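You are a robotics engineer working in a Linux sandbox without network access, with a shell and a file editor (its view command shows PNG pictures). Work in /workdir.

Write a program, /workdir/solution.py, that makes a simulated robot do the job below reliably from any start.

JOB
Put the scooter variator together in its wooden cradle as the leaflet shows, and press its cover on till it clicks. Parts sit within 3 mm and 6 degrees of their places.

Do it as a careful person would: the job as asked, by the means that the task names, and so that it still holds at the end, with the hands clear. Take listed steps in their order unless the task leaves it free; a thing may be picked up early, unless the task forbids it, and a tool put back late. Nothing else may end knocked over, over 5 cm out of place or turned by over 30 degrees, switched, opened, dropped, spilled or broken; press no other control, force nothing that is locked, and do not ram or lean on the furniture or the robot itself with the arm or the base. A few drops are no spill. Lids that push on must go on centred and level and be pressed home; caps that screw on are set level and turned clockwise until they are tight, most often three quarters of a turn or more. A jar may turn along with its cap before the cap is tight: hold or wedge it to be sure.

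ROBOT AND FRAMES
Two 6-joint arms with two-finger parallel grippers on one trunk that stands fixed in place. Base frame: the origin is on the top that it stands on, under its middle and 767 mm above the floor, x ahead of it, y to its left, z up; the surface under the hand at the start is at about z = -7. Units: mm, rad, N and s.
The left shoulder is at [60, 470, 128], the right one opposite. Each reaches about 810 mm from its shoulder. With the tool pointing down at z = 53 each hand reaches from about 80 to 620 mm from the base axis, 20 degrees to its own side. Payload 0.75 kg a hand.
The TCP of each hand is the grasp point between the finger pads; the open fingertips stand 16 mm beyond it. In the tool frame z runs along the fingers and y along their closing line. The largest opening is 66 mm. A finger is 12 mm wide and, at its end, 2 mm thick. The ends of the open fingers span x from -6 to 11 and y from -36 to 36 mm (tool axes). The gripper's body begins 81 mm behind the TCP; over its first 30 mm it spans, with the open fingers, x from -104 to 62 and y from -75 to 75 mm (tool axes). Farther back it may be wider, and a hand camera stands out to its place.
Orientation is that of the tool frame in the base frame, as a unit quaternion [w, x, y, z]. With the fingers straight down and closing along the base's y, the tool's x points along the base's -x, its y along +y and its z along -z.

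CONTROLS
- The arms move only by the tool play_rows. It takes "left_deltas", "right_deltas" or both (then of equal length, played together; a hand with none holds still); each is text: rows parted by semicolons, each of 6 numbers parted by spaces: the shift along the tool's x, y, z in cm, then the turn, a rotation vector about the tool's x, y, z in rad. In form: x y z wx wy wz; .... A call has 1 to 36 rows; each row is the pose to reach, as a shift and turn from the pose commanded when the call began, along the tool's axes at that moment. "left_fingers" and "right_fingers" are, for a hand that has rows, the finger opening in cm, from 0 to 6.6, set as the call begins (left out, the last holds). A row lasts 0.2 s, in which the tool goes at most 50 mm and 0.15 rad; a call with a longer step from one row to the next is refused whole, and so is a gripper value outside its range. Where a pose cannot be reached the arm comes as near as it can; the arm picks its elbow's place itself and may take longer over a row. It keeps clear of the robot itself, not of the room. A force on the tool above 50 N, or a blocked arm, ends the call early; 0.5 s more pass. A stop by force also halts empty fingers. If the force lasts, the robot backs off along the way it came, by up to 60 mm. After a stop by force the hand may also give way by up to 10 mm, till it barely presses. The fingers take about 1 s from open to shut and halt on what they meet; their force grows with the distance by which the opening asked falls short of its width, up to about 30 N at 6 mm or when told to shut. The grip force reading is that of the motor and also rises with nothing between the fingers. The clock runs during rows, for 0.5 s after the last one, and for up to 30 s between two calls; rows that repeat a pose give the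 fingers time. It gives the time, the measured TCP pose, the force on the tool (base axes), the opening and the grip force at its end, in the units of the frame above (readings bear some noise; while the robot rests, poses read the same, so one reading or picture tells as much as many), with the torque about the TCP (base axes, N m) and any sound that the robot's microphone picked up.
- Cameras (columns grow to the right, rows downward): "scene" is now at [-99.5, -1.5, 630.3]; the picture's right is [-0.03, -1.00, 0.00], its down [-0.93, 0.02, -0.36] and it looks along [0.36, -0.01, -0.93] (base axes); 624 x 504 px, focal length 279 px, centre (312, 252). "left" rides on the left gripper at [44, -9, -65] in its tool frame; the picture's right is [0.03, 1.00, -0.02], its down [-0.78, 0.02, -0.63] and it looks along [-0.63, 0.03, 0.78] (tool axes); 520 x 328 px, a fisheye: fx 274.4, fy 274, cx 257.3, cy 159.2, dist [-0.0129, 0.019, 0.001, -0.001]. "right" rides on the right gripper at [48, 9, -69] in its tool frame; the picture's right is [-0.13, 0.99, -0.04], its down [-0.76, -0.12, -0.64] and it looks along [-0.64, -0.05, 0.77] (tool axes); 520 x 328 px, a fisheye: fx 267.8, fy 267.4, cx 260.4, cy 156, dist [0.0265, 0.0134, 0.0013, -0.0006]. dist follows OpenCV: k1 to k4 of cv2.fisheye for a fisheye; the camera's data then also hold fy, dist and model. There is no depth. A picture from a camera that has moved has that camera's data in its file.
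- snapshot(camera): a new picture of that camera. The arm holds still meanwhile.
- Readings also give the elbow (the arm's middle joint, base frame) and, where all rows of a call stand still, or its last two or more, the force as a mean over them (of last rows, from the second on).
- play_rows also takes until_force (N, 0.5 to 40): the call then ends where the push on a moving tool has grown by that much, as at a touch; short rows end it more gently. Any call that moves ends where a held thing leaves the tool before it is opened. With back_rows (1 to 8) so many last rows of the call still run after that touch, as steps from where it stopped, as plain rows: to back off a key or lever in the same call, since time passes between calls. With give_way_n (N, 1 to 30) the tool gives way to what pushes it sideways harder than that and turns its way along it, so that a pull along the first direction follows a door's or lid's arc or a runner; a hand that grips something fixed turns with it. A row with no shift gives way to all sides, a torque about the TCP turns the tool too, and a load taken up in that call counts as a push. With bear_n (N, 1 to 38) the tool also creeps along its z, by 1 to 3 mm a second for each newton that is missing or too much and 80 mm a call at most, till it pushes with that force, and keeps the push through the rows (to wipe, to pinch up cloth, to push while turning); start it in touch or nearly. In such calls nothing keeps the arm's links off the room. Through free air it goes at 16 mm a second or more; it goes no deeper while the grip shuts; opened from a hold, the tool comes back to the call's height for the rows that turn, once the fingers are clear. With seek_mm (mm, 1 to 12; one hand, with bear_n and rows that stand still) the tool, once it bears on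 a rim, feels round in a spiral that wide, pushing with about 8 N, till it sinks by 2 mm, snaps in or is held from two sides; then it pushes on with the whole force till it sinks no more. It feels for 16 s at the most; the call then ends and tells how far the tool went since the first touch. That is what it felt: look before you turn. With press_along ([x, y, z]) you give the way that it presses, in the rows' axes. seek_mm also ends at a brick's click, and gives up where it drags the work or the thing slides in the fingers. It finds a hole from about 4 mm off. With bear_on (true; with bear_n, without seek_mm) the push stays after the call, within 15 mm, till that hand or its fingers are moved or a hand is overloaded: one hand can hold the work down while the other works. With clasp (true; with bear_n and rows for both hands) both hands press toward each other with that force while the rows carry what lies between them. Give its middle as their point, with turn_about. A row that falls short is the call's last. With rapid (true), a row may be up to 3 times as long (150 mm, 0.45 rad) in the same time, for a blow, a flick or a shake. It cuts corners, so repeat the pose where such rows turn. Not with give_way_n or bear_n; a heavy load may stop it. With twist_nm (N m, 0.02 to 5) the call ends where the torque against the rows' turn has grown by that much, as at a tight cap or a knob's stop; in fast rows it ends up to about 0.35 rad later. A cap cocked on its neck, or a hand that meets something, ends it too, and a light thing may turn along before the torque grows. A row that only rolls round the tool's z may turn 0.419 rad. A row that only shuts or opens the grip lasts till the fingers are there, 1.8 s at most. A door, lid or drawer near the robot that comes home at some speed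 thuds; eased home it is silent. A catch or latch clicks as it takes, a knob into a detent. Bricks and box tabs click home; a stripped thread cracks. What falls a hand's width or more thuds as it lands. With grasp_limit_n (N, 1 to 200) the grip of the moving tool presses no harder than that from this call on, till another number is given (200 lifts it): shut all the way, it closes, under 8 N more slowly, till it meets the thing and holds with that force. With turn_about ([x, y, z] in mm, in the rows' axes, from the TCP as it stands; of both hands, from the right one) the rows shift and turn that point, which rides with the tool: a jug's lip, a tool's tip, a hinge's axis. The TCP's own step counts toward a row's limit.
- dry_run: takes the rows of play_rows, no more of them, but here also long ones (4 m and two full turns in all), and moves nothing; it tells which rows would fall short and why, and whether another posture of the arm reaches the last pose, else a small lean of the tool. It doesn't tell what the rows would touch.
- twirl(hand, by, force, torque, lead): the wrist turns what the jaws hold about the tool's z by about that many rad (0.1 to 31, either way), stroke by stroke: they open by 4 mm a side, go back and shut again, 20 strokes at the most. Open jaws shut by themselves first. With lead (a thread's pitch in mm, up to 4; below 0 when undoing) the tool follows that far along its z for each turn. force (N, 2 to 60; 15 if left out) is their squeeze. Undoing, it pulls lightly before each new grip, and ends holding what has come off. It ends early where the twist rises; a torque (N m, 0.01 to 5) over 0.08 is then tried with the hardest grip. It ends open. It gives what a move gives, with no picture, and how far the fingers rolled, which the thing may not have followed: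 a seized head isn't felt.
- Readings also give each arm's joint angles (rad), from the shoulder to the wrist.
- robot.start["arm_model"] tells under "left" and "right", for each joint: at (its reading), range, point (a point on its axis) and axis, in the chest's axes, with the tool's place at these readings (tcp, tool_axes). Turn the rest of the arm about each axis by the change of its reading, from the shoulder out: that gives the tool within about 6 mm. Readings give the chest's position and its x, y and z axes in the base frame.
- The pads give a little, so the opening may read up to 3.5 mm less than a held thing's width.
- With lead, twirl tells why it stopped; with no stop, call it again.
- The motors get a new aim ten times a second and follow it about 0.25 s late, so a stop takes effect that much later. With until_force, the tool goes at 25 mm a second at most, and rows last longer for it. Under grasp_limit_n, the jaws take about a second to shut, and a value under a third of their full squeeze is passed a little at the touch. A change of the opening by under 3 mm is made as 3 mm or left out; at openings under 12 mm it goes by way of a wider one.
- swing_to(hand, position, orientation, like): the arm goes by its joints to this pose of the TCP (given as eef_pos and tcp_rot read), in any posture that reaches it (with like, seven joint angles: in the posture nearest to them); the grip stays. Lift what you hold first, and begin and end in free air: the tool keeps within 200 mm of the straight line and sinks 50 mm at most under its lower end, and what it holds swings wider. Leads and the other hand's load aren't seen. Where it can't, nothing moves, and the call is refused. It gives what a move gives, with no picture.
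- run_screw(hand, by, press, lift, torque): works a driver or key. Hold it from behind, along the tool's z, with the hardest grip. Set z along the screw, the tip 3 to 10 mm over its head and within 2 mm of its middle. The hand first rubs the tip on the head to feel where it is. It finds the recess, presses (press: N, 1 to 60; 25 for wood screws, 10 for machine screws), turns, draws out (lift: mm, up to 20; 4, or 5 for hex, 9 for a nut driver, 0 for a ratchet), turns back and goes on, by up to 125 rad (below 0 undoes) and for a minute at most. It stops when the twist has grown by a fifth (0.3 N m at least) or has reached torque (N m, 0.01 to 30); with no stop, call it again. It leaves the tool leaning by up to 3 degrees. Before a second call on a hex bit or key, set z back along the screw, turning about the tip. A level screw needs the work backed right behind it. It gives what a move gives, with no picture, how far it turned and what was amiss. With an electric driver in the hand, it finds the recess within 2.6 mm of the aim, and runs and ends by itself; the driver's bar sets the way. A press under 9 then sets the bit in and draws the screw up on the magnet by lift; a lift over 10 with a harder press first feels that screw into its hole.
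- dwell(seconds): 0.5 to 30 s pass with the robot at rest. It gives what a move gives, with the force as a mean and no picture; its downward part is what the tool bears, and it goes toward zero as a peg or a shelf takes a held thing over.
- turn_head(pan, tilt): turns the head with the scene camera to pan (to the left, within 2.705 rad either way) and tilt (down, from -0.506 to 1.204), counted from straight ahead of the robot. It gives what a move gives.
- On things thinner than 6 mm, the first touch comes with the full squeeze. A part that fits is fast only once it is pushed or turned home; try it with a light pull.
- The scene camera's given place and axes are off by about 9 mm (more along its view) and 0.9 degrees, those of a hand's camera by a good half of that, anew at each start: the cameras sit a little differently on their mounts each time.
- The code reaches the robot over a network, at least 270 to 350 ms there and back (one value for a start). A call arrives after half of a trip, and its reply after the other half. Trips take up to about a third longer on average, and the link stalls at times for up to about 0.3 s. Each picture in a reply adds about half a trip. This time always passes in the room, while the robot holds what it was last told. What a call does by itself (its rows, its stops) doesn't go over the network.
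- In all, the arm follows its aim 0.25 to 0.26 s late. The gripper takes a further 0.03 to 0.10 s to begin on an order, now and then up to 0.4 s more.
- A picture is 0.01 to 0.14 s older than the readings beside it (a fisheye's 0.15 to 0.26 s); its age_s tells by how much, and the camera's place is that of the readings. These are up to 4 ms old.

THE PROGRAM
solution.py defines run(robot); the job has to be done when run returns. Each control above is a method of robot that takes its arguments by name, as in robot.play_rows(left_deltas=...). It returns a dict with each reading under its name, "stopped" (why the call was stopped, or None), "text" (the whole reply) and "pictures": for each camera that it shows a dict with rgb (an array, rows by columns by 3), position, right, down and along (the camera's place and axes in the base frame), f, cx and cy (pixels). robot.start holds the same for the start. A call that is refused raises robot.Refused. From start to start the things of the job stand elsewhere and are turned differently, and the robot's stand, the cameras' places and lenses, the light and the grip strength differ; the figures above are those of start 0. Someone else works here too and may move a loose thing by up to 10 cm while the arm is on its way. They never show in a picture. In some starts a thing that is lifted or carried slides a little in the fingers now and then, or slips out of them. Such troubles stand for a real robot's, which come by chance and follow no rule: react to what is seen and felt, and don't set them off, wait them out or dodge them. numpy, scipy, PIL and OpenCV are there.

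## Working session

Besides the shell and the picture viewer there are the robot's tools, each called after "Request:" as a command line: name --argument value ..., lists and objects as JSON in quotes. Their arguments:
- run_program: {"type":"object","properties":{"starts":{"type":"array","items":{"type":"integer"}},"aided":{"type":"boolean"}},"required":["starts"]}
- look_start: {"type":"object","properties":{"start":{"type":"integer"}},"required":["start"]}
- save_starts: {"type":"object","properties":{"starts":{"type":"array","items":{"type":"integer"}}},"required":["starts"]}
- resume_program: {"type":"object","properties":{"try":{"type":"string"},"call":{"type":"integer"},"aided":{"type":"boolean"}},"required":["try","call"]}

Start 0 reads:
time_s: 0.0
left_eef_pos: [313.3, 276.8, 265.7]
left_tcp_rot: [-0.006, 0.002, 1.0, 0.005]
left_wrist_force: [0.2, 0.0, -0.2]
left_torque: [-0.02, 0.0, 0.01]
left_gripper_width: 65.9
left_finger_force: 0.0
left_joint angles: [0.651, -0.119, 0.0, 1.581, -0.002, 1.696, 0.649]
left_elbow: [79.0, 456.0, 433.0]
right_eef_pos: [344.4, -75.3, 222.6]
right_tcp_rot: [-0.005, -0.003, 1.0, -0.007]
right_wrist_force: [-0.1, -0.4, 0.6]
right_torque: [-0.03, 0.05, -0.02]
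right_gripper_width: 65.9
right_finger_force: 0.1
right_joint angles: [0.946, 0.501, 0.0, 0.867, 0.002, 1.791, 0.939]
right_elbow: [174.9, -311.2, 362.9]
chest position: [0.0, 0.0, 127.9]
chest axes: [[1.0, -0.0004, 0.0], [0.0004, 1.0, 0.0], [0.0, 0.0, 1.0]]
head pan, tilt: [-0.026, 1.201]
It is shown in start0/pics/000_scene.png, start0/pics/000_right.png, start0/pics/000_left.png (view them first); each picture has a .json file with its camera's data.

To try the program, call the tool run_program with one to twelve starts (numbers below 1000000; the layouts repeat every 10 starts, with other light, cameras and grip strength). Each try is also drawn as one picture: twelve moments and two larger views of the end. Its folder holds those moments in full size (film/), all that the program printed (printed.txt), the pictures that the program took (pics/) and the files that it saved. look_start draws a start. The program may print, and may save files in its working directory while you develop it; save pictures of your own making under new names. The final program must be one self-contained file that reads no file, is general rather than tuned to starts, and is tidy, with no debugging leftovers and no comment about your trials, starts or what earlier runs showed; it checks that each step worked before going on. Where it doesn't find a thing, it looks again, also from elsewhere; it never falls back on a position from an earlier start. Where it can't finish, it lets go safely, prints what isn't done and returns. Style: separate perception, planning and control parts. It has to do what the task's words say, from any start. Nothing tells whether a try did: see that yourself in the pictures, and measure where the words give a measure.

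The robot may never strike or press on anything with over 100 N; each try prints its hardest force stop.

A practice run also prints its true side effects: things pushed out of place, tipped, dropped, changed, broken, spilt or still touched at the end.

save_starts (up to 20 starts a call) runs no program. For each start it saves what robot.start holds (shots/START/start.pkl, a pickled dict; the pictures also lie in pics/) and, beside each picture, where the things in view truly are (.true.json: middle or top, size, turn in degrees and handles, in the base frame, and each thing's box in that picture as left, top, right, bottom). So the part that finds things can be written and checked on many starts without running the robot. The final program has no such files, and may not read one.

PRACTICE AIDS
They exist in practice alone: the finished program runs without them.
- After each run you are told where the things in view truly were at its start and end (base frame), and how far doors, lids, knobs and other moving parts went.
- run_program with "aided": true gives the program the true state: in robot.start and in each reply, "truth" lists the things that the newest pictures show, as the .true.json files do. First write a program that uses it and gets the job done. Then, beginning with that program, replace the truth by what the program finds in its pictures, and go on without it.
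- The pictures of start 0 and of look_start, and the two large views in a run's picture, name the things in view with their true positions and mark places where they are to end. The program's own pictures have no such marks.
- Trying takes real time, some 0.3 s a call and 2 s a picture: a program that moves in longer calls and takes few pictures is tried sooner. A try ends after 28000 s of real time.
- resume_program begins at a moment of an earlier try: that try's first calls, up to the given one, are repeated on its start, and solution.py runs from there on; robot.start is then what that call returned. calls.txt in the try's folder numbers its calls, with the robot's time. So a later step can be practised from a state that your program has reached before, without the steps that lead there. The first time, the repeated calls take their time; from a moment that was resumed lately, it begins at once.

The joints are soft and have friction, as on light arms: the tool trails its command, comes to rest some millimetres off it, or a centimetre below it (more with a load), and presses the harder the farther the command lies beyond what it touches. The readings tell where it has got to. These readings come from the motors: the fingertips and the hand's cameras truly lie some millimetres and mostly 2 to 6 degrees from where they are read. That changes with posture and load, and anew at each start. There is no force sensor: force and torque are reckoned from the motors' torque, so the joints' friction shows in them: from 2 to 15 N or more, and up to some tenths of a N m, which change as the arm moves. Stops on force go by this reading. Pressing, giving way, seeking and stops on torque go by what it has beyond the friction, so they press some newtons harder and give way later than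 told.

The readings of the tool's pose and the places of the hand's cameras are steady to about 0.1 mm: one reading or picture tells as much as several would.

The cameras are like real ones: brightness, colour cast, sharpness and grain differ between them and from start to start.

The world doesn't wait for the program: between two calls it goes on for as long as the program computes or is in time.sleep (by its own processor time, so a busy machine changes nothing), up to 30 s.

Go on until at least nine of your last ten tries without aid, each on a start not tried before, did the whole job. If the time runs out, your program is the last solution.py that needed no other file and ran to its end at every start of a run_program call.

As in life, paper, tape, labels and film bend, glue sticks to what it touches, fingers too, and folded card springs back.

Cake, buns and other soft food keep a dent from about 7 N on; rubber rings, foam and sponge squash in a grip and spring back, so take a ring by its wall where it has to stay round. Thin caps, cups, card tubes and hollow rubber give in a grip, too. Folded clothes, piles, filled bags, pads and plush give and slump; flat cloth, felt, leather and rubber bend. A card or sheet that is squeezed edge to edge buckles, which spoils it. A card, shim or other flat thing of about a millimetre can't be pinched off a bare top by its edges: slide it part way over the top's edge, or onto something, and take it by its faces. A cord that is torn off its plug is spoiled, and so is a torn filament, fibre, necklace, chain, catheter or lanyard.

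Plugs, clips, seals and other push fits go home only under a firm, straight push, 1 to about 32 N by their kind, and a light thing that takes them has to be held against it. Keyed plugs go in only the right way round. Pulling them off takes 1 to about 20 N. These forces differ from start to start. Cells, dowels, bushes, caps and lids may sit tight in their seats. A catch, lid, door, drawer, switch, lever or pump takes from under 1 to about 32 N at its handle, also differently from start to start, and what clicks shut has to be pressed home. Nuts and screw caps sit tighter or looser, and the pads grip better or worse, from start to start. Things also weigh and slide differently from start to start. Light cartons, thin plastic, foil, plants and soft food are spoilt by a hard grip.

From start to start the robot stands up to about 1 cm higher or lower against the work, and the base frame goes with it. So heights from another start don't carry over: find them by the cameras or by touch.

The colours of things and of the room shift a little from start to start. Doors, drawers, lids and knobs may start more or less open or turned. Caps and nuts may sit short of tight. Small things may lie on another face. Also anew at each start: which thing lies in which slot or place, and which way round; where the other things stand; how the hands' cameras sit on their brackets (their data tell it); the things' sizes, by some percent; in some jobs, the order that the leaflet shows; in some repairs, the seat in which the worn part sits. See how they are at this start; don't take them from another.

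```bash
cd /workdir && ls -laR . | head -50 && cat start0/pics/*.json; nproc; free -g; python3 -c "import sys; print(sys.version)"; pip list 2>/dev/null
```

```text
.:
total 16
drwxr-xr-x  4 agent agent 4096 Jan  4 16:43 .
drwxr-xr-x 22 root  root  4096 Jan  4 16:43 ..
drwxr-xr-x  2 agent agent 4096 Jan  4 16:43 pics
drwxr-xr-x  3 agent agent 4096 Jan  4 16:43 start0

./pics:
total 8
drwxr-xr-x 2 agent agent 4096 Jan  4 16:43 .
drwxr-xr-x 4 agent agent 4096 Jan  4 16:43 ..

./start0:
total 12
drwxr-xr-x 3 agent agent 4096 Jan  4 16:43 .
drwxr-xr-x 4 agent agent 4096 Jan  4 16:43 ..
drwxr-xr-x 2 agent agent 4096 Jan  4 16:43 pics

./start0/pics:
total 1036
drwxr-xr-x 2 agent agent   4096 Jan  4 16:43 .
drwxr-xr-x 3 agent agent   4096 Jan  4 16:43 ..
-rw-r--r-- 1 agent agent    266 Jan  1  1970 000_left.json
-rw-r--r-- 1 agent agent 245056 Jan  1  1970 000_left.png
-rw-r--r-- 1 agent agent    272 Jan  1  1970 000_right.json
-rw-r--r-- 1 agent agent 245905 Jan  1  1970 000_right.png
-rw-r--r-- 1 agent agent    194 Jan  1  1970 000_scene.json
-rw-r--r-- 1 agent agent 544114 Jan  1  1970 000_scene.png
{"position": [270.1, 267.7, 332.3], "right": [-0.0284, 0.9992, 0.0276], "down": [0.7832, 0.0051, 0.6217], "along": [0.621, 0.0393, -0.7828], "f": 274.4, "cx": 257.3, "cy": 159.2, "fy": 274.0, "dist": [-0.0129, 0.019, 0.001, -0.001], "model": "fisheye", "age_s": 0.2}{"position": [296.5, -65.7, 291.7], "right": [0.1219, 0.9923, 0.0213], "down": [0.7656, -0.1077, 0.6342], "along": [0.6316, -0.0611, -0.7728], "f": 267.8, "cx": 260.4, "cy": 156.0, "fy": 267.4, "dist": [0.0265, 0.0134, 0.0013, -0.0006], "model": "fisheye", "age_s": 0.218}{"position": [-99.5, -1.5, 630.3], "right": [-0.0266, -0.9996, 0.0], "down": [-0.9317, 0.0248, -0.3624], "along": [0.3622, -0.0096, -0.932], "f": 278.6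, "cx": 312.0, "cy": 252.0, "age_s": 0.113}2
               total        used        free      shared  buff/cache   available
Mem:               3           0           3           0           0           3
Swap:              0           0           0
3.13.15 (main, Aug  5 2026, 12:25:43) [GCC 15.3.0]
```

View /workdir/start0/pics/000_scene.png

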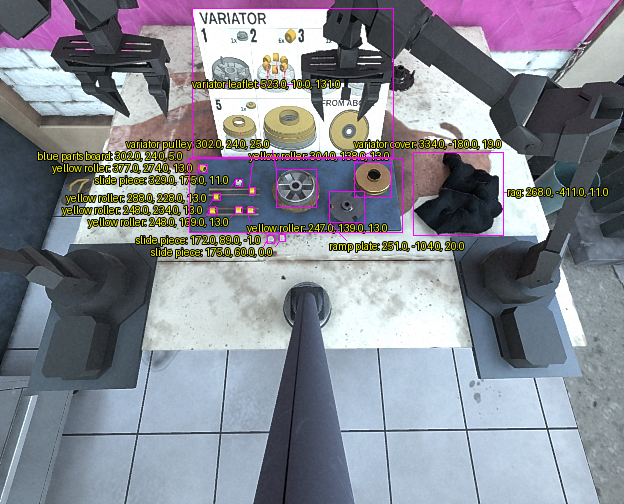

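View /workdir/start0/pics/000_right.png

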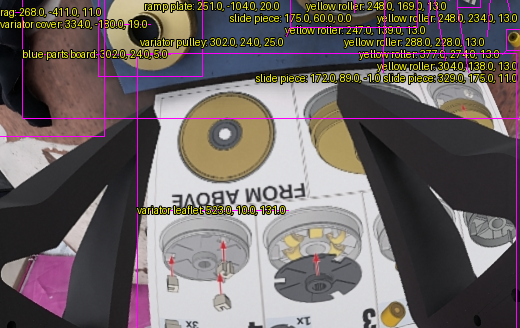

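View /workdir/start0/pics/000_left.png

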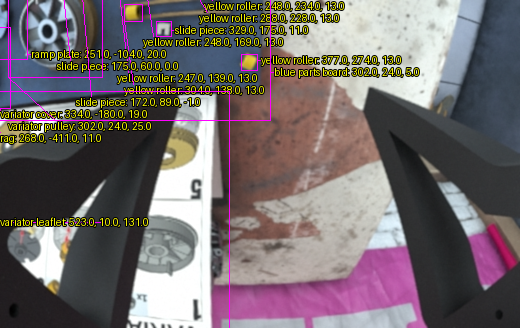

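Request:
save_starts --starts '[0,1,2,3,4,5,6,7,8,9,10,11,12,13,14,15,16,17,18,19]'

```text
shots/0: start.pkl, pics/000_scene.true.json, pics/000_right.true.json, pics/000_left.true.json
shots/1: start.pkl, pics/000_scene.true.json, pics/000_right.true.json, pics/000_left.true.json
shots/2: start.pkl, pics/000_scene.true.json, pics/000_right.true.json, pics/000_left.true.json
shots/3: start.pkl, pics/000_scene.true.json, pics/000_right.true.json, pics/000_left.true.json
shots/4: start.pkl, pics/000_scene.true.json, pics/000_right.true.json, pics/000_left.true.json
shots/5: start.pkl, pics/000_scene.true.json, pics/000_right.true.json, pics/000_left.true.json
shots/6: start.pkl, pics/000_scene.true.json, pics/000_right.true.json, pics/000_left.true.json
shots/7: start.pkl, pics/000_scene.true.json, pics/000_right.true.json, pics/000_left.true.json
shots/8: start.pkl, pics/000_scene.true.json, pics/000_right.true.json, pics/000_left.true.json
shots/9: start.pkl, pics/000_scene.true.json, pics/000_right.true.json, pics/000_left.true.json
shots/10: start.pkl, pics/000_scene.true.json, pics/000_right.true.json, pics/000_left.true.json
shots/11: start.pkl, pics/000_scene.true.json, pics/000_right.true.json, pics/000_left.true.json
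shots/12: start.pkl, pics/000_scene.true.json, pics/000_right.true.json, pics/000_left.true.json
shots/13: start.pkl, pics/000_scene.true.json, pics/000_right.true.json, pics/000_left.true.json
shots/14: start.pkl, pics/000_scene.true.json, pics/000_right.true.json, pics/000_left.true.json
shots/15: start.pkl, pics/000_scene.true.json, pics/000_right.true.json, pics/000_left.true.json
shots/16: start.pkl, pics/000_scene.true.json, pics/000_right.true.json, pics/000_left.true.json
shots/17: start.pkl, pics/000_scene.true.json, pics/000_right.true.json, pics/000_left.true.json
shots/18: start.pkl, pics/000_scene.true.json, pics/000_right.true.json, pics/000_left.true.json
shots/19: start.pkl, pics/000_scene.true.json, pics/000_right.true.json, pics/000_left.true.json
```

```bash
cd /workdir && ls shots/0 shots/0/pics && cat shots/0/pics/000_scene.true.json && python3 -c "
import pickle
s=pickle.load(open('shots/0/start.pkl','rb'))
for k,v in s.items():
    if k=='pictures':
        for c,p in v.items():
            print(c,{a:(b.shape if hasattr(b,'shape') else b) for a,b in p.items()})
    else: print(k,':',v)
import cv2,scipy,numpy;print(cv2.__version__,scipy.__version__,numpy.__version__)
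"; python3 -c "import matplotlib; print(matplotlib.__version__)"; python3 -c "import torch"; python3 -c "import sklearn"; which gcc g++ cc
```

```text
shots/0:
pics
start.pkl

shots/0/pics:
000_left.json
000_left.png
000_left.true.json
000_right.json
000_right.png
000_right.true.json
000_scene.json
000_scene.png
000_scene.true.json
{"time_s": 0.0, "things": [{"name": "yellow roller", "centre": [248.0, 234.0, 13.0], "size": [17.0, 17.0, 13.0], "yaw": 179.0, "tilt": 90, "foot_top_z": [3.0, 22.0], "box": [209, 207, 217, 214]}, {"name": "yellow roller", "centre": [248.0, 169.0, 13.0], "size": [17.0, 17.0, 13.0], "yaw": 179.0, "tilt": 90, "foot_top_z": [3.0, 22.0], "box": [235, 206, 242, 213]}, {"name": "yellow roller", "centre": [247.0, 139.0, 13.0], "size": [17.0, 17.0, 13.0], "yaw": 179.0, "tilt": 90, "foot_top_z": [3.0, 22.0], "box": [247, 207, 254, 213]}, {"name": "yellow roller", "centre": [288.0, 228.0, 13.0], "size": [17.0, 17.0, 13.0], "yaw": 176.0, "tilt": 90, "foot_top_z": [3.0, 22.0], "box": [213, 193, 220, 200]}, {"name": "yellow roller", "centre": [377.0, 274.0, 13.0], "size": [17.0, 17.0, 13.0], "yaw": 153.0, "tilt": 90, "foot_top_z": [3.0, 22.0], "box": [199, 164, 207, 172]}, {"name": "yellow roller", "centre": [304.0, 138.0, 13.0], "size": [17.0, 17.0, 13.0], "yaw": -1.0, "tilt": 90, "foot_top_z": [3.0, 22.0], "box": [249, 187, 255, 194]}, {"name": "ramp plate", "centre": [251.0, -104.0, 20.0], "size": [89.0, 88.0, 11.0], "yaw": 58.0, "tilt": 0, "foot_top_z": [14.0, 25.0], "box": [329, 191, 364, 222]}, {"name": "slide piece", "centre": [175.0, 60.0, 0.0], "size": [12.0, 14.0, 14.0], "yaw": -87.0, "tilt": 90, "foot_top_z": [-7.0, 7.0], "box": [279, 234, 285, 241]}, {"name": "slide piece", "centre": [329.0, 175.0, 11.0], "size": [12.0, 14.0, 14.0], "yaw": -12.0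, "tilt": 0, "foot_top_z": [4.0, 19.0], "box": [235, 179, 242, 186]}, {"name": "slide piece", "centre": [172.0, 89.0, -1.0], "size": [12.0, 14.0, 14.0], "yaw": 28.0, "tilt": 90, "foot_top_z": [-7.0, 5.0], "box": [267, 235, 274, 243]}, {"name": "variator cover", "centre": [334.0, -180.0, 19.0], "size": [100.0, 100.0, 29.0], "yaw": -83.0, "tilt": 0, "foot_top_z": [4.0, 33.0], "box": [354, 162, 391, 197]}, {"name": "variator pulley", "centre": [302.0, 24.0, 25.0], "size": [103.0, 103.0, 38.0], "yaw": -91.0, "tilt": 0, "foot_top_z": [6.0, 45.0], "box": [276, 169, 316, 207]}, {"name": "variator leaflet", "centre": [523.0, 10.0, 131.0], "size": [436.0, 200.0, 276.0], "yaw": -91.0, "tilt": 0, "foot_top_z": [-7.0, 269.0], "box": [192, 8, 393, 157]}, {"name": "blue parts board", "centre": [302.0, 24.0, 5.0], "size": [534.0, 219.0, 25.0], "yaw": -91.0, "tilt": 0, "foot_top_z": [-7.0, 18.0], "box": [189, 158, 402, 232]}, {"name": "rag", "centre": [268.0, -411.0, 11.0], "corners": [[428.0, -399.0, -6.0], [241.0, -281.0, 2.0], [177.0, -436.0, 4.0], [334.0, -521.0, 5.0]], "top_z": 41.0, "own_corners": [[264.0, -400.0, 3.0], [294.0, -427.0, -7.0], [428.0, -399.0, -6.0], [206.0, -329.0, -1.0]], "lies_open": 0.45, "box": [413, 152, 503, 235]}]}stopped : None
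text : time_s: 0.0
left_eef_pos: [313.3, 276.8, 265.7]
left_tcp_rot: [-0.006, 0.002, 1.0, 0.005]
left_wrist_force: [0.2, 0.0, -0.2]
left_torque: [-0.02, 0.0, 0.01]
left_gripper_width: 65.9
left_finger_force: 0.0
left_joint angles: [0.651, -0.119, 0.0, 1.581, -0.002, 1.696, 0.649]
left_elbow: [79.0, 456.0, 433.0]
right_eef_pos: [344.4, -75.3, 222.6]
right_tcp_rot: [-0.005, -0.003, 1.0, -0.007]
right_wrist_force: [-0.1, -0.4, 0.6]
right_torque: [-0.03, 0.05, -0.02]
right_gripper_width: 65.9
right_finger_force: 0.1
right_joint angles: [0.946, 0.501, 0.0, 0.867, 0.002, 1.791, 0.939]
right_elbow: [174.9, -311.2, 362.9]
chest position: [0.0, 0.0, 127.9]
chest axes: [[1.0, -0.0004, 0.0], [0.0004, 1.0, 0.0], [0.0, 0.0, 1.0]]
head pan, tilt: [-0.026, 1.201]
time_s : 0.0
left_eef_pos : [313.3, 276.8, 265.7]
left_tcp_rot : [-0.006, 0.002, 1.0, 0.005]
left_wrist_force : [0.2, 0.0, -0.2]
left_torque : [-0.02, 0.0, 0.01]
left_gripper_width : 65.9
left_finger_force : 0.0
left_joint angles : [0.651, -0.119, 0.0, 1.581, -0.002, 1.696, 0.649]
left_elbow : [79.0, 456.0, 433.0]
right_eef_pos : [344.4, -75.3, 222.6]
right_tcp_rot : [-0.005, -0.003, 1.0, -0.007]
right_wrist_force : [-0.1, -0.4, 0.6]
right_torque : [-0.03, 0.05, -0.02]
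right_gripper_width : 65.9
right_finger_force : 0.1
right_joint angles : [0.946, 0.501, 0.0, 0.867, 0.002, 1.791, 0.939]
right_elbow : [174.9, -311.2, 362.9]
chest position : [0.0, 0.0, 127.9]
chest axes : [[1.0, -0.0004, 0.0], [0.0004, 1.0, 0.0], [0.0, 0.0, 1.0]]
head pan, tilt : [-0.026, 1.201]
scene {'position': (3,), 'right': (3,), 'down': (3,), 'along': (3,), 'f': 278.6, 'cx': 312.0, 'cy': 252.0, 'age_s': 0.113, 'rgb': (504, 624, 3)}
right {'position': (3,), 'right': (3,), 'down': (3,), 'along': (3,), 'f': 267.8, 'cx': 260.4, 'cy': 156.0, 'fy': 267.4, 'dist': (4,), 'model': 'fisheye', 'age_s': 0.218, 'rgb': (328, 520, 3)}
left {'position': (3,), 'right': (3,), 'down': (3,), 'along': (3,), 'f': 274.4, 'cx': 257.3, 'cy': 159.2, 'fy': 274.0, 'dist': (4,), 'model': 'fisheye', 'age_s': 0.2, 'rgb': (328, 520, 3)}
arm_model : {'left': {'at': [0.65171, -0.11886, 0.0, 1.58144, -0.00087, 1.69559, 0.64856], 'range': [[-3.05433, 3.05433], [-1.81514, 1.22173], [0.0, 0.0], [0.03491, 3.10669], [-3.05433, 3.05433], [-1.8326, 2.19911], [-3.05433, 3.05433]], 'point': [[60.0, 470.0, -48.0], [60.0, 470.0, 0.0], [60.0, 470.0, 0.0], [78.7, 455.7, 305.0], [236.8, 335.1, 326.6], [315.8, 274.8, 337.4], [314.5, 275.9, 232.7]], 'axis': [[0.0, 0.0, -1.0], [0.6066, 0.795, 0.0], [0.0, 0.0, 0.0], [0.6066, 0.795, 0.0], [-0.7904, 0.603, -0.1081], [0.6065, 0.7951, 0.0009], [0.0126, -0.0108, 0.9999]], 'slides': [False, False, False, False, False, False, False], 'tcp': [313.4, 277.0, 137.7], 'tool_axes': [[-0.9999, 0.0022, 0.0119], [0.0023, 0.9999, 0.0107], [-0.0118, 0.0108, -0.9999]]}, 'right': {'at': [0.94614, 0.50108, 0.0, 0.86813, 0.0014, 1.79088, 0.93951], 'range': [[-3.05433, 3.05433], [-1.81514, 1.22173], [0.0, 0.0], [0.03491, 3.10669], [-3.05433, 3.05433], [-1.8326, 2.19911], [-3.05433, 3.05433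]], 'point': [[60.0, -470.0, -48.0], [60.0, -470.0, 0.0], [60.0, -470.0, 0.0], [174.8, -310.7, 234.5], [289.4, -151.8, 274.6], [346.7, -72.3, 294.6], [345.5, -73.8, 189.9]], 'axis': [[0.0, 0.0, 1.0], [-0.8112, 0.5848, 0.0], [0.0, 0.0, 0.0], [-0.8112, 0.5848, 0.0], [0.573, 0.7948, 0.2001], [-0.8113, 0.5846, 0.0014], [-0.0119, -0.0142, -0.9998]], 'slides': [False, False, False, False, False, False, False], 'tcp': [344.4, -75.1, 94.9], 'tool_axes': [[-0.9999, -0.006, 0.0112], [-0.0062, 0.9999, -0.0141], [-0.0111, -0.0142, -0.9998]]}}
4.12.0 1.16.1 2.3.5Traceback (most recent call last):
  File "<string>", line 1, in <module>
    import matplotlib; print(matplotlib.__version__)
    ^^^^^^^^^^^^^^^^^
ModuleNotFoundError: No module named 'matplotlib'
Traceback (most recent call last):
  File "<string>", line 1, in <module>
    import torch
ModuleNotFoundError: No module named 'torch'
Traceback (most recent call last):
  File "<string>", line 1, in <module>
    import sklearn
ModuleNotFoundError: No module named 'sklearn'
which: no gcc in (/usr/local/sbin:/usr/local/bin:/usr/sbin:/usr/bin:/sbin:/bin)
which: no g++ in (/usr/local/sbin:/usr/local/bin:/usr/sbin:/usr/bin:/sbin:/bin)
which: no cc in (/usr/local/sbin:/usr/local/bin:/usr/sbin:/usr/bin:/sbin:/bin)
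```

View /workdir/shots/0/pics/000_scene.png

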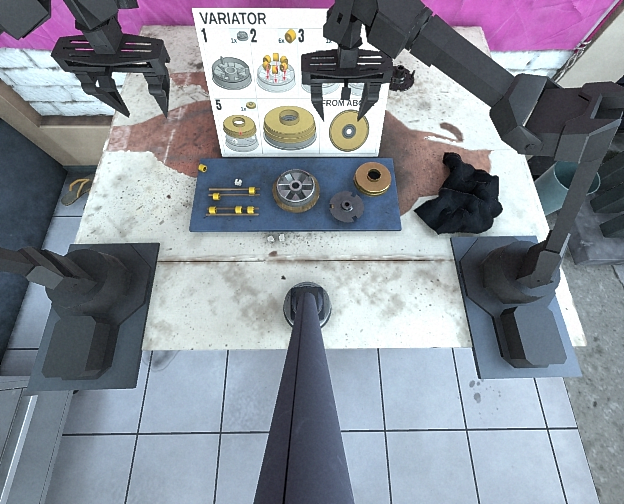

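```bash
cd /workdir && mkdir -p dev view && cat > dev/mont.py <<'E'
import cv2,numpy as np,sys
def mont(ims,cols):
    h=max(i.shape[0] for i in ims);w=max(i.shape[1] for i in ims)
    rows=(len(ims)+cols-1)//cols
    o=np.zeros((rows*h,cols*w,3),np.uint8)
    for k,i in enumerate(ims):
        if i.ndim==2:i=np.dstack([i]*3)
        o[k//cols*h:k//cols*h+i.shape[0],k%cols*w:k%cols*w+i.shape[1]]=i
    return o
E
python3 -c "
import sys;sys.path.insert(0,'dev')
from mont import *
for n,r in enumerate([range(0,10),range(10,20)]):
  ims=[cv2.resize(cv2.imread(f'shots/{s}/pics/000_scene.png')[130:270,150:470],None,fx=2.5,fy=2.5,interpolation=cv2.INTER_CUBIC) for s in r]
  cv2.imwrite(f'view/m{n}.png',mont(ims,2))
import json
for s in range(20):
    t=json.load(open(f'shots/{s}/pics/000_scene.true.json'))['things']
    print('--',s)
    for nm in sorted(set(x['name'] for x in t)):
        print('  ',nm[:16],[x.get('size') for x in t if x['name']==nm][0],' '.join('%s y%s t%s;'%(tuple(int(v) for v in x['centre']),x.get('yaw'),x.get('tilt')) for x in t if x['name']==nm and 'centre' in x)) if s<11 else None
"
```

```text
-- 0
   blue parts board [534.0, 219.0, 25.0] (302, 24, 5) y-91.0 t0;
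   rag None (268, -411, 11) yNone tNone;
   ramp plate [89.0, 88.0, 11.0] (251, -104, 20) y58.0 t0;
   slide piece [12.0, 14.0, 14.0] (175, 60, 0) y-87.0 t90; (329, 175, 11) y-12.0 t0; (172, 89, -1) y28.0 t90;
   variator cover [100.0, 100.0, 29.0] (334, -180, 19) y-83.0 t0;
   variator leaflet [436.0, 200.0, 276.0] (523, 10, 131) y-91.0 t0;
   variator pulley [103.0, 103.0, 38.0] (302, 24, 25) y-91.0 t0;
   yellow roller [17.0, 17.0, 13.0] (248, 234, 13) y179.0 t90; (248, 169, 13) y179.0 t90; (247, 139, 13) y179.0 t90; (288, 228, 13) y176.0 t90; (377, 274, 13) y153.0 t90; (304, 138, 13) y-1.0 t90;
-- 1
   blue parts board [531.0, 218.0, 25.0] (270, 32, 11) y-83.0 t0;
   drive plate [106.0, 106.0, 38.0] (693, -292, 18) y-84.0 t0;
   rag None (294, -403, 17) yNone tNone;
   ramp plate [88.0, 88.0, 11.0] (238, -76, 25) y-49.0 t0;
   slide piece [12.0, 14.0, 14.0] (152, -30, 5) y52.0 t90; (158, 144, 17) y-56.0 t0; (272, 186, 17) y29.0 t0;
   variator cover [100.0, 100.0, 28.0] (332, -135, 24) y160.0 t0;
   variator leaflet [434.0, 199.0, 274.0] (490, 48, 136) y-83.0 t0;
   variator pulley [102.0, 102.0, 38.0] (270, 32, 31) y-83.0 t0;
   yellow roller [17.0, 17.0, 13.0] (209, 223, 19) y-156.0 t90; (194, 185, 19) y-173.0 t90; (220, 129, 19) y-7.0 t90; (245, 239, 19) y10.0 t90; (155, 271, 19) y171.0 t90; (277, 136, 19) y173.0 t90;
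-- 2
   blue parts board [538.0, 221.0, 25.0] (253, 22, 3) y-84.0 t0;
   rag None (273, -414, 9) yNone tNone;
   ramp plate [89.0, 89.0, 12.0] (224, -84, 17) y-139.0 t0;
   slide piece [12.0, 14.0, 14.0] (177, 177, 9) y-178.0 t0; (147, 229, 9) y-51.0 t0; (115, 174, -2) y29.0 t0;
   variator cover [101.0, 101.0, 29.0] (300, -172, 16) y74.0 t0;
   variator leaflet [436.0, 200.0, 275.0] (473, 36, 128) y-84.0 t0;
   variator pulley [104.0, 104.0, 38.0] (253, 21, 23) y-84.0 t0;
   yellow roller [17.0, 17.0, 13.0] (183, 130, 11) y-169.0 t90; (160, 15, 11) y-84.0 t90; (310, -87, 11) y121.0 t90; (204, 224, 11) y-8.0 t90; (208, 172, 11) y177.0 t90; (263, 127, 11) y109.0 t90;
-- 3
   blue parts board [559.0, 230.0, 26.0] (287, 28, 11) y-86.0 t0;
   rag None (288, -408, 16) yNone tNone;
   ramp plate [93.0, 92.0, 12.0] (242, -90, 26) y9.0 t0;
   slide piece [12.0, 15.0, 15.0] (116, 294, 5) y59.0 t180; (194, 316, 5) y-167.0 t0; (400, 335, 4) y-82.0 t90;
   variator cover [105.0, 105.0, 30.0] (365, -163, 25) y93.0 t0;
   variator leaflet [426.0, 195.0, 269.0] (507, 33, 132) y-86.0 t0;
   variator pulley [108.0, 108.0, 40.0] (287, 28, 32) y-86.0 t0;
   yellow roller [18.0, 18.0, 14.0] (188, 245, 19) y-160.0 t90; (197, 193, 19) y176.0 t90; (238, 145, 19) y-2.0 t90; (272, 247, 19) y-180.0 t90; (275, 197, 19) y0.0 t90; (298, 148, 19) y-163.0 t90;
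-- 4
   blue parts board [545.0, 224.0, 25.0] (245, 34, 4) y-84.0 t0;
   ramp plate [90.0, 90.0, 12.0] (208, -80, 19) y60.0 t0;
   slide piece [12.0, 15.0, 15.0] (75, 215, -1) y83.0 t90; (164, 241, 11) y97.0 t0; (130, 182, 11) y174.0 t0;
   variator cover [102.0, 102.0, 29.0] (325, -142, 18) y-65.0 t0;
   variator leaflet [413.0, 189.0, 261.0] (477, 38, 122) y-84.0 t0;
   variator pulley [105.0, 105.0, 39.0] (245, 34, 25) y-84.0 t0;
   yellow roller [18.0, 18.0, 14.0] (227, 199, 12) y96.0 t90; (190, 187, 12) y-168.0 t90; (174, 144, 12) y-174.0 t90; (223, 237, 12) y7.0 t91; (323, 178, 12) y-124.0 t90; (232, 150, 12) y-171.0 t90;
-- 5
   blue parts board [549.0, 225.0, 25.0] (292, 52, 6) y-89.0 t0;
   rag None (275, -384, 12) yNone tNone;
   ramp plate [91.0, 91.0, 12.0] (249, -98, 21) y78.0 t0;
   slide piece [12.0, 15.0, 15.0] (289, 218, 12) y109.0 t0; (378, 256, 12) y131.0 t0; (287, 258, 12) y-100.0 t0;
   variator cover [103.0, 103.0, 29.0] (355, -159, 20) y-80.0 t0;
   variator leaflet [389.0, 178.0, 246.0] (527, 49, 116) y-87.0 t0;
   variator pulley [106.0, 106.0, 39.0] (292, 52, 27) y-89.0 t0;
   yellow roller [18.0, 18.0, 14.0] (203, 114, 14) y73.0 t90; (230, 217, 14) y1.0 t90; (231, 168, 14) y1.0 t90; (290, 169, 14) y-89.0 t90; (229, 266, 14) y-1.0 t90; (202, 44, 14) y-103.0 t90;
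-- 6
   drive plate [122.0, 122.0, 37.0] (669, -198, 14) y-77.0 t0;
   rag None (297, -339, 14) yNone tNone;
   ramp plate [90.0, 90.0, 12.0] (263, -31, 23) y-21.0 t0;
   slide piece [12.0, 15.0, 15.0] (277, 213, 14) y174.0 t0; (211, 304, 14) y174.0 t0; (370, 8, 14) y-23.0 t0;
   variator cover [102.0, 102.0, 29.0] (365, -69, 22) y85.0 t0;
   yellow roller [17.0, 17.0, 14.0] (167, 275, 16) y-140.0 t90; (234, 255, 16) y-8.0 t90; (219, 207, 16) y-85.0 t90; (269, 296, 16) y175.0 t88; (293, 255, 16) y-169.0 t90; (235, 341, 16) y-68.0 t90;
-- 7
   blue parts board [542.0, 223.0, 25.0] (281, 19, 6) y-83.0 t0;
   cylinder head [142.0, 139.0, 102.0] (691, 205, 44) y-112.0 t0;
   rag None (306, -417, 11) yNone tNone;
   ramp plate [90.0, 90.0, 12.0] (252, -115, 20) y-98.0 t0;
   slide piece [12.0, 15.0, 15.0] (363, 322, 0) y-46.0 t0; (233, 239, 12) y162.0 t0; (197, 223, 12) y-173.0 t0;
   variator cover [102.0, 102.0, 29.0] (355, -181, 19) y-77.0 t0;
   variator leaflet [417.0, 191.0, 263.0] (508, 39, 125) y-82.0 t0;
   variator pulley [105.0, 105.0, 39.0] (281, 19, 26) y-83.0 t0;
   yellow roller [17.0, 17.0, 14.0] (203, 176, 13) y96.0 t90; (347, 271, 13) y113.0 t90; (209, 127, 13) y-175.0 t90; (158, 254, 13) y146.0 t90; (261, 183, 13) y98.0 t90; (267, 134, 13) y4.0 t90;
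-- 8
   blue parts board [539.0, 221.0, 25.0] (260, 46, 6) y-83.0 t0;
   rag None (283, -389, 12) yNone tNone;
   ramp plate [89.0, 89.0, 12.0] (225, -71, 21) y-100.0 t0;
   slide piece [12.0, 14.0, 14.0] (178, 271, 12) y179.0 t0; (256, 334, 1) y-105.0 t0; (349, 41, 12) y105.0 t0;
   variator cover [101.0, 101.0, 29.0] (342, -157, 20) y9.0 t0;
   variator leaflet [389.0, 178.0, 246.0] (487, 53, 117) y-84.0 t0;
   variator pulley [104.0, 104.0, 39.0] (260, 46, 27) y-83.0 t0;
   yellow roller [17.0, 17.0, 13.0] (149, 246, 14) y-137.0 t90; (184, 202, 14) y-83.0 t90; (189, 155, 14) y-173.0 t90; (212, 267, 14) y172.0 t90; (221, 204, 14) y175.0 t90; (247, 161, 14) y11.0 t90;
-- 9
   blue parts board [549.0, 225.0, 25.0] (259, 12, 6) y-83.0 t0;
   drive plate [106.0, 106.0, 34.0] (673, -316, 11) y-54.0 t180;
   rag None (285, -423, 12) yNone tNone;
   ramp plate [91.0, 91.0, 12.0] (235, -107, 21) y-65.0 t0;
   slide piece [12.0, 15.0, 15.0] (290, 106, 13) y-36.0 t0; (117, 65, 1) y-98.0 t0; (186, 128, 13) y-79.0 t0;
   variator cover [103.0, 103.0, 29.0] (323, -201, 20) y7.0 t0;
   variator leaflet [436.0, 200.0, 276.0] (479, 62, 131) y-83.0 t0;
   variator pulley [106.0, 106.0, 39.0] (259, 12, 27) y-83.0 t0;
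   yellow roller [18.0, 18.0, 14.0] (175, 219, 14) y-176.0 t90; (181, 170, 14) y5.0 t90; (322, -110, 14) y-131.0 t90; (233, 226, 14) y-173.0 t90; (239, 178, 14) y4.0 t90; (225, 118, 14) y77.0 t90;
-- 10
   blue parts board [534.0, 219.0, 25.0] (302, 24, 5) y-91.0 t0;
   rag None (268, -411, 11) yNone tNone;
   ramp plate [89.0, 88.0, 11.0] (251, -104, 20) y58.0 t0;
   slide piece [12.0, 14.0, 14.0] (176, 58, 0) y-87.0 t90; (329, 175, 11) y-12.0 t0; (173, 85, -1) y38.0 t90;
   variator cover [100.0, 100.0, 29.0] (334, -180, 19) y-83.0 t0;
   variator leaflet [436.0, 200.0, 276.0] (523, 10, 131) y-91.0 t0;
   variator pulley [103.0, 103.0, 38.0] (302, 24, 25) y-91.0 t0;
   yellow roller [17.0, 17.0, 13.0] (248, 234, 13) y179.0 t90; (248, 169, 13) y179.0 t90; (247, 139, 13) y179.0 t90; (288, 228, 13) y176.0 t90; (377, 274, 13) y153.0 t90; (304, 138, 13) y-1.0 t90;
-- 11
-- 12
-- 13
-- 14
-- 15
-- 16
-- 17
-- 18
-- 19
```

View /workdir/view/m0.png

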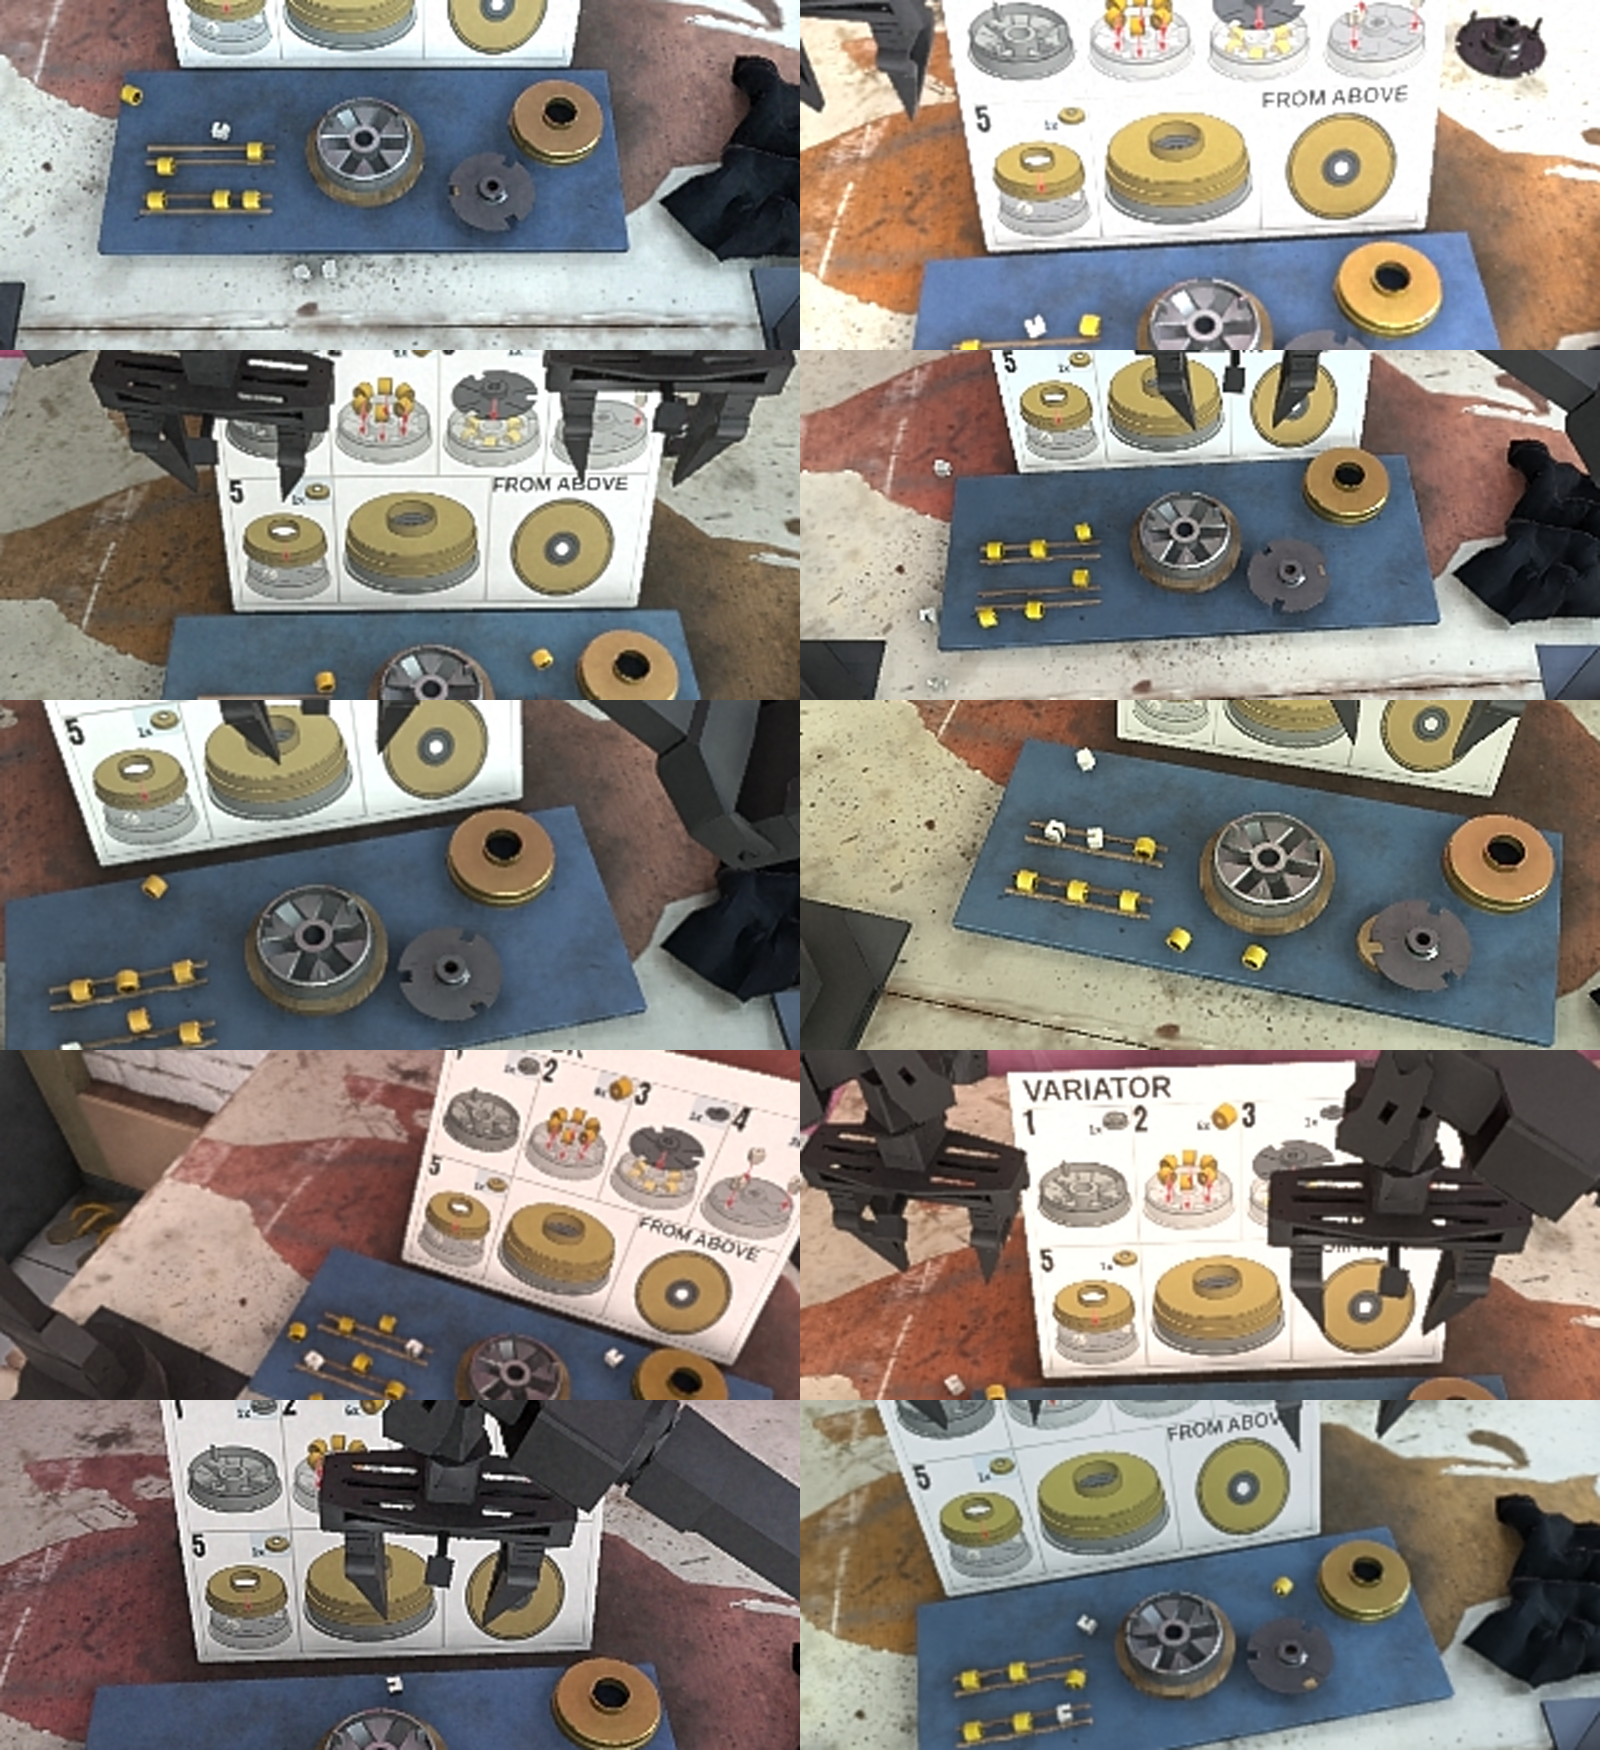

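```bash
cd /workdir && python3 -c "
import sys,pickle;sys.path.insert(0,'dev')
from mont import *
ims=[cv2.imread(f'shots/{s}/pics/000_scene.png') for s in [1,3,4,6,7,13]]
cv2.imwrite('view/m0.png',mont(ims,3))
for s in range(20):
    d=pickle.load(open(f'shots/{s}/start.pkl','rb'))
    p=d['pictures']['scene']
    print(s,p['position'],p['along'].round(2),p['f'],p['rgb'].shape,d['head pan, tilt'],d['left_eef_pos'],d['right_eef_pos'],d['chest position'],d['pictures']['left']['f'],d['pictures']['left']['rgb'].shape)
"
```

```text
0 [-99.5  -1.5 630.3] [ 0.36 -0.01 -0.93] 278.6 (504, 624, 3) [-0.026, 1.201] [313.3, 276.8, 265.7] [344.4, -75.3, 222.6] [0.0, 0.0, 127.9] 274.4 (328, 520, 3)
1 [-83.8   3.  643.7] [ 0.54  0.02 -0.84] 316.1 (504, 624, 3) [0.038, 1.005] [317.4, 272.6, 254.1] [395.5, -470.7, 203.2] [0.1, 0.1, 127.9] 283.3 (328, 520, 3)
2 [-86.    7.8 641.8] [ 0.51  0.05 -0.86] 290.6 (504, 624, 3) [0.105, 1.03] [301.6, 183.3, 245.7] [334.2, -112.2, 255.6] [-0.1, -0.2, 128.0] 259.5 (328, 520, 3)
3 [-99.2   1.3 630.5] [ 0.37  0.01 -0.93] 247.6 (504, 624, 3) [0.021, 1.197] [380.9, 430.9, 277.6] [287.3, -24.2, 229.3] [0.0, 0.1, 128.0] 277.9 (328, 520, 3)
4 [-93.5  -6.9 635.1] [ 0.43 -0.04 -0.9 ] 319.6 (504, 624, 3) [-0.105, 1.126] [294.4, 297.8, 352.7] [289.1, 2.3, 223.1] [0.2, 0.0, 128.0] 264.1 (328, 520, 3)
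5 [-98.6  14.2 632.1] [ 0.38  0.09 -0.92] 302.1 (504, 624, 3) [0.227, 1.171] [282.7, 212.9, 300.8] [287.4, -25.0, 224.1] [0.1, 0.1, 128.1] 270.3 (328, 520, 3)
6 [-92.   34.4 643.7] [ 0.48  0.24 -0.84] 267.0 (504, 624, 3) [0.468, 1.004] [374.3, 463.1, 303.2] [395.6, -470.4, 203.8] [-0.0, 0.1, 128.0] 296.4 (328, 520, 3)
7 [-77.5   6.9 651.1] [ 0.61  0.05 -0.79] 313.9 (504, 624, 3) [0.084, 0.911] [328.6, 258.0, 226.0] [280.6, -65.1, 252.5] [-0.2, 0.1, 128.0] 257.3 (328, 520, 3)
8 [-83.9   4.7 643.6] [ 0.54  0.03 -0.84] 323.3 (504, 624, 3) [0.061, 1.005] [352.5, 469.0, 264.6] [288.4, -6.5, 223.6] [0.0, 0.2, 127.8] 269.1 (328, 520, 3)
9 [-94.1  -4.7 634.5] [ 0.42 -0.03 -0.91] 263.5 (504, 624, 3) [-0.072, 1.134] [324.6, 138.2, 274.0] [325.7, -133.6, 225.5] [0.1, 0.0, 127.9] 286.3 (328, 520, 3)
10 [-76.  -6. 653.] [ 0.63 -0.04 -0.78] 297.8 (504, 624, 3) [-0.07, 0.888] [342.6, 238.6, 224.7] [346.4, -66.6, 222.8] [0.0, -0.0, 128.2] 276.5 (328, 520, 3)
11 [-92.    4.7 636.1] [ 0.44  0.03 -0.9 ] 233.8 (504, 624, 3) [0.068, 1.11] [370.8, 367.3, 284.2] [287.2, -32.4, 252.0] [0.0, 0.1, 128.0] 273.7 (328, 520, 3)
12 [-92.8  -1.2 635.3] [ 0.43 -0.01 -0.9 ] 290.0 (504, 624, 3) [-0.017, 1.121] [313.9, 160.9, 222.2] [347.5, -62.3, 221.0] [-0.0, -0.1, 128.1] 277.4 (328, 520, 3)
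13 [-99.6  -3.7 630.3] [ 0.36 -0.02 -0.93] 280.3 (504, 624, 3) [-0.061, 1.201] [367.3, 403.0, 310.0] [288.5, -2.5, 229.4] [0.1, -0.2, 127.9] 282.1 (328, 520, 3)
14 [-99.9   7.7 630.3] [ 0.36  0.05 -0.93] 294.8 (504, 624, 3) [0.127, 1.201] [283.2, 212.1, 316.7] [351.5, -36.8, 223.2] [-0.0, 0.1, 128.3] 270.9 (328, 520, 3)
15 [-90.  -10.6 638.3] [ 0.47 -0.07 -0.88] 262.6 (504, 624, 3) [-0.15, 1.077] [292.9, 299.0, 319.0] [348.4, -53.4, 224.2] [0.0, 0.1, 128.1] 283.6 (328, 520, 3)
16 [-79.1  21.4 652.4] [ 0.6   0.16 -0.78] 248.5 (504, 624, 3) [0.258, 0.897] [318.1, 481.6, 256.0] [395.5, -470.3, 203.6] [-0.1, 0.0, 128.0] 284.5 (328, 520, 3)
17 [-84.4   9.1 643.6] [ 0.53  0.06 -0.84] 312.1 (504, 624, 3) [0.119, 1.005] [286.6, 207.3, 285.2] [348.6, -51.3, 223.8] [0.1, -0.1, 128.2] 261.3 (328, 520, 3)
18 [-97.   16.4 633.6] [ 0.4   0.1  -0.91] 274.8 (504, 624, 3) [0.255, 1.147] [310.9, 346.5, 278.1] [288.1, -13.1, 223.8] [-0.0, -0.1, 128.1] 278.7 (328, 520, 3)
19 [-88.7   8.6 639.3] [ 0.48  0.06 -0.87] 273.3 (504, 624, 3) [0.12, 1.063] [315.0, 160.3, 266.5] [270.6, -98.5, 280.2] [-0.1, 0.0, 127.9] 274.6 (328, 520, 3)
```

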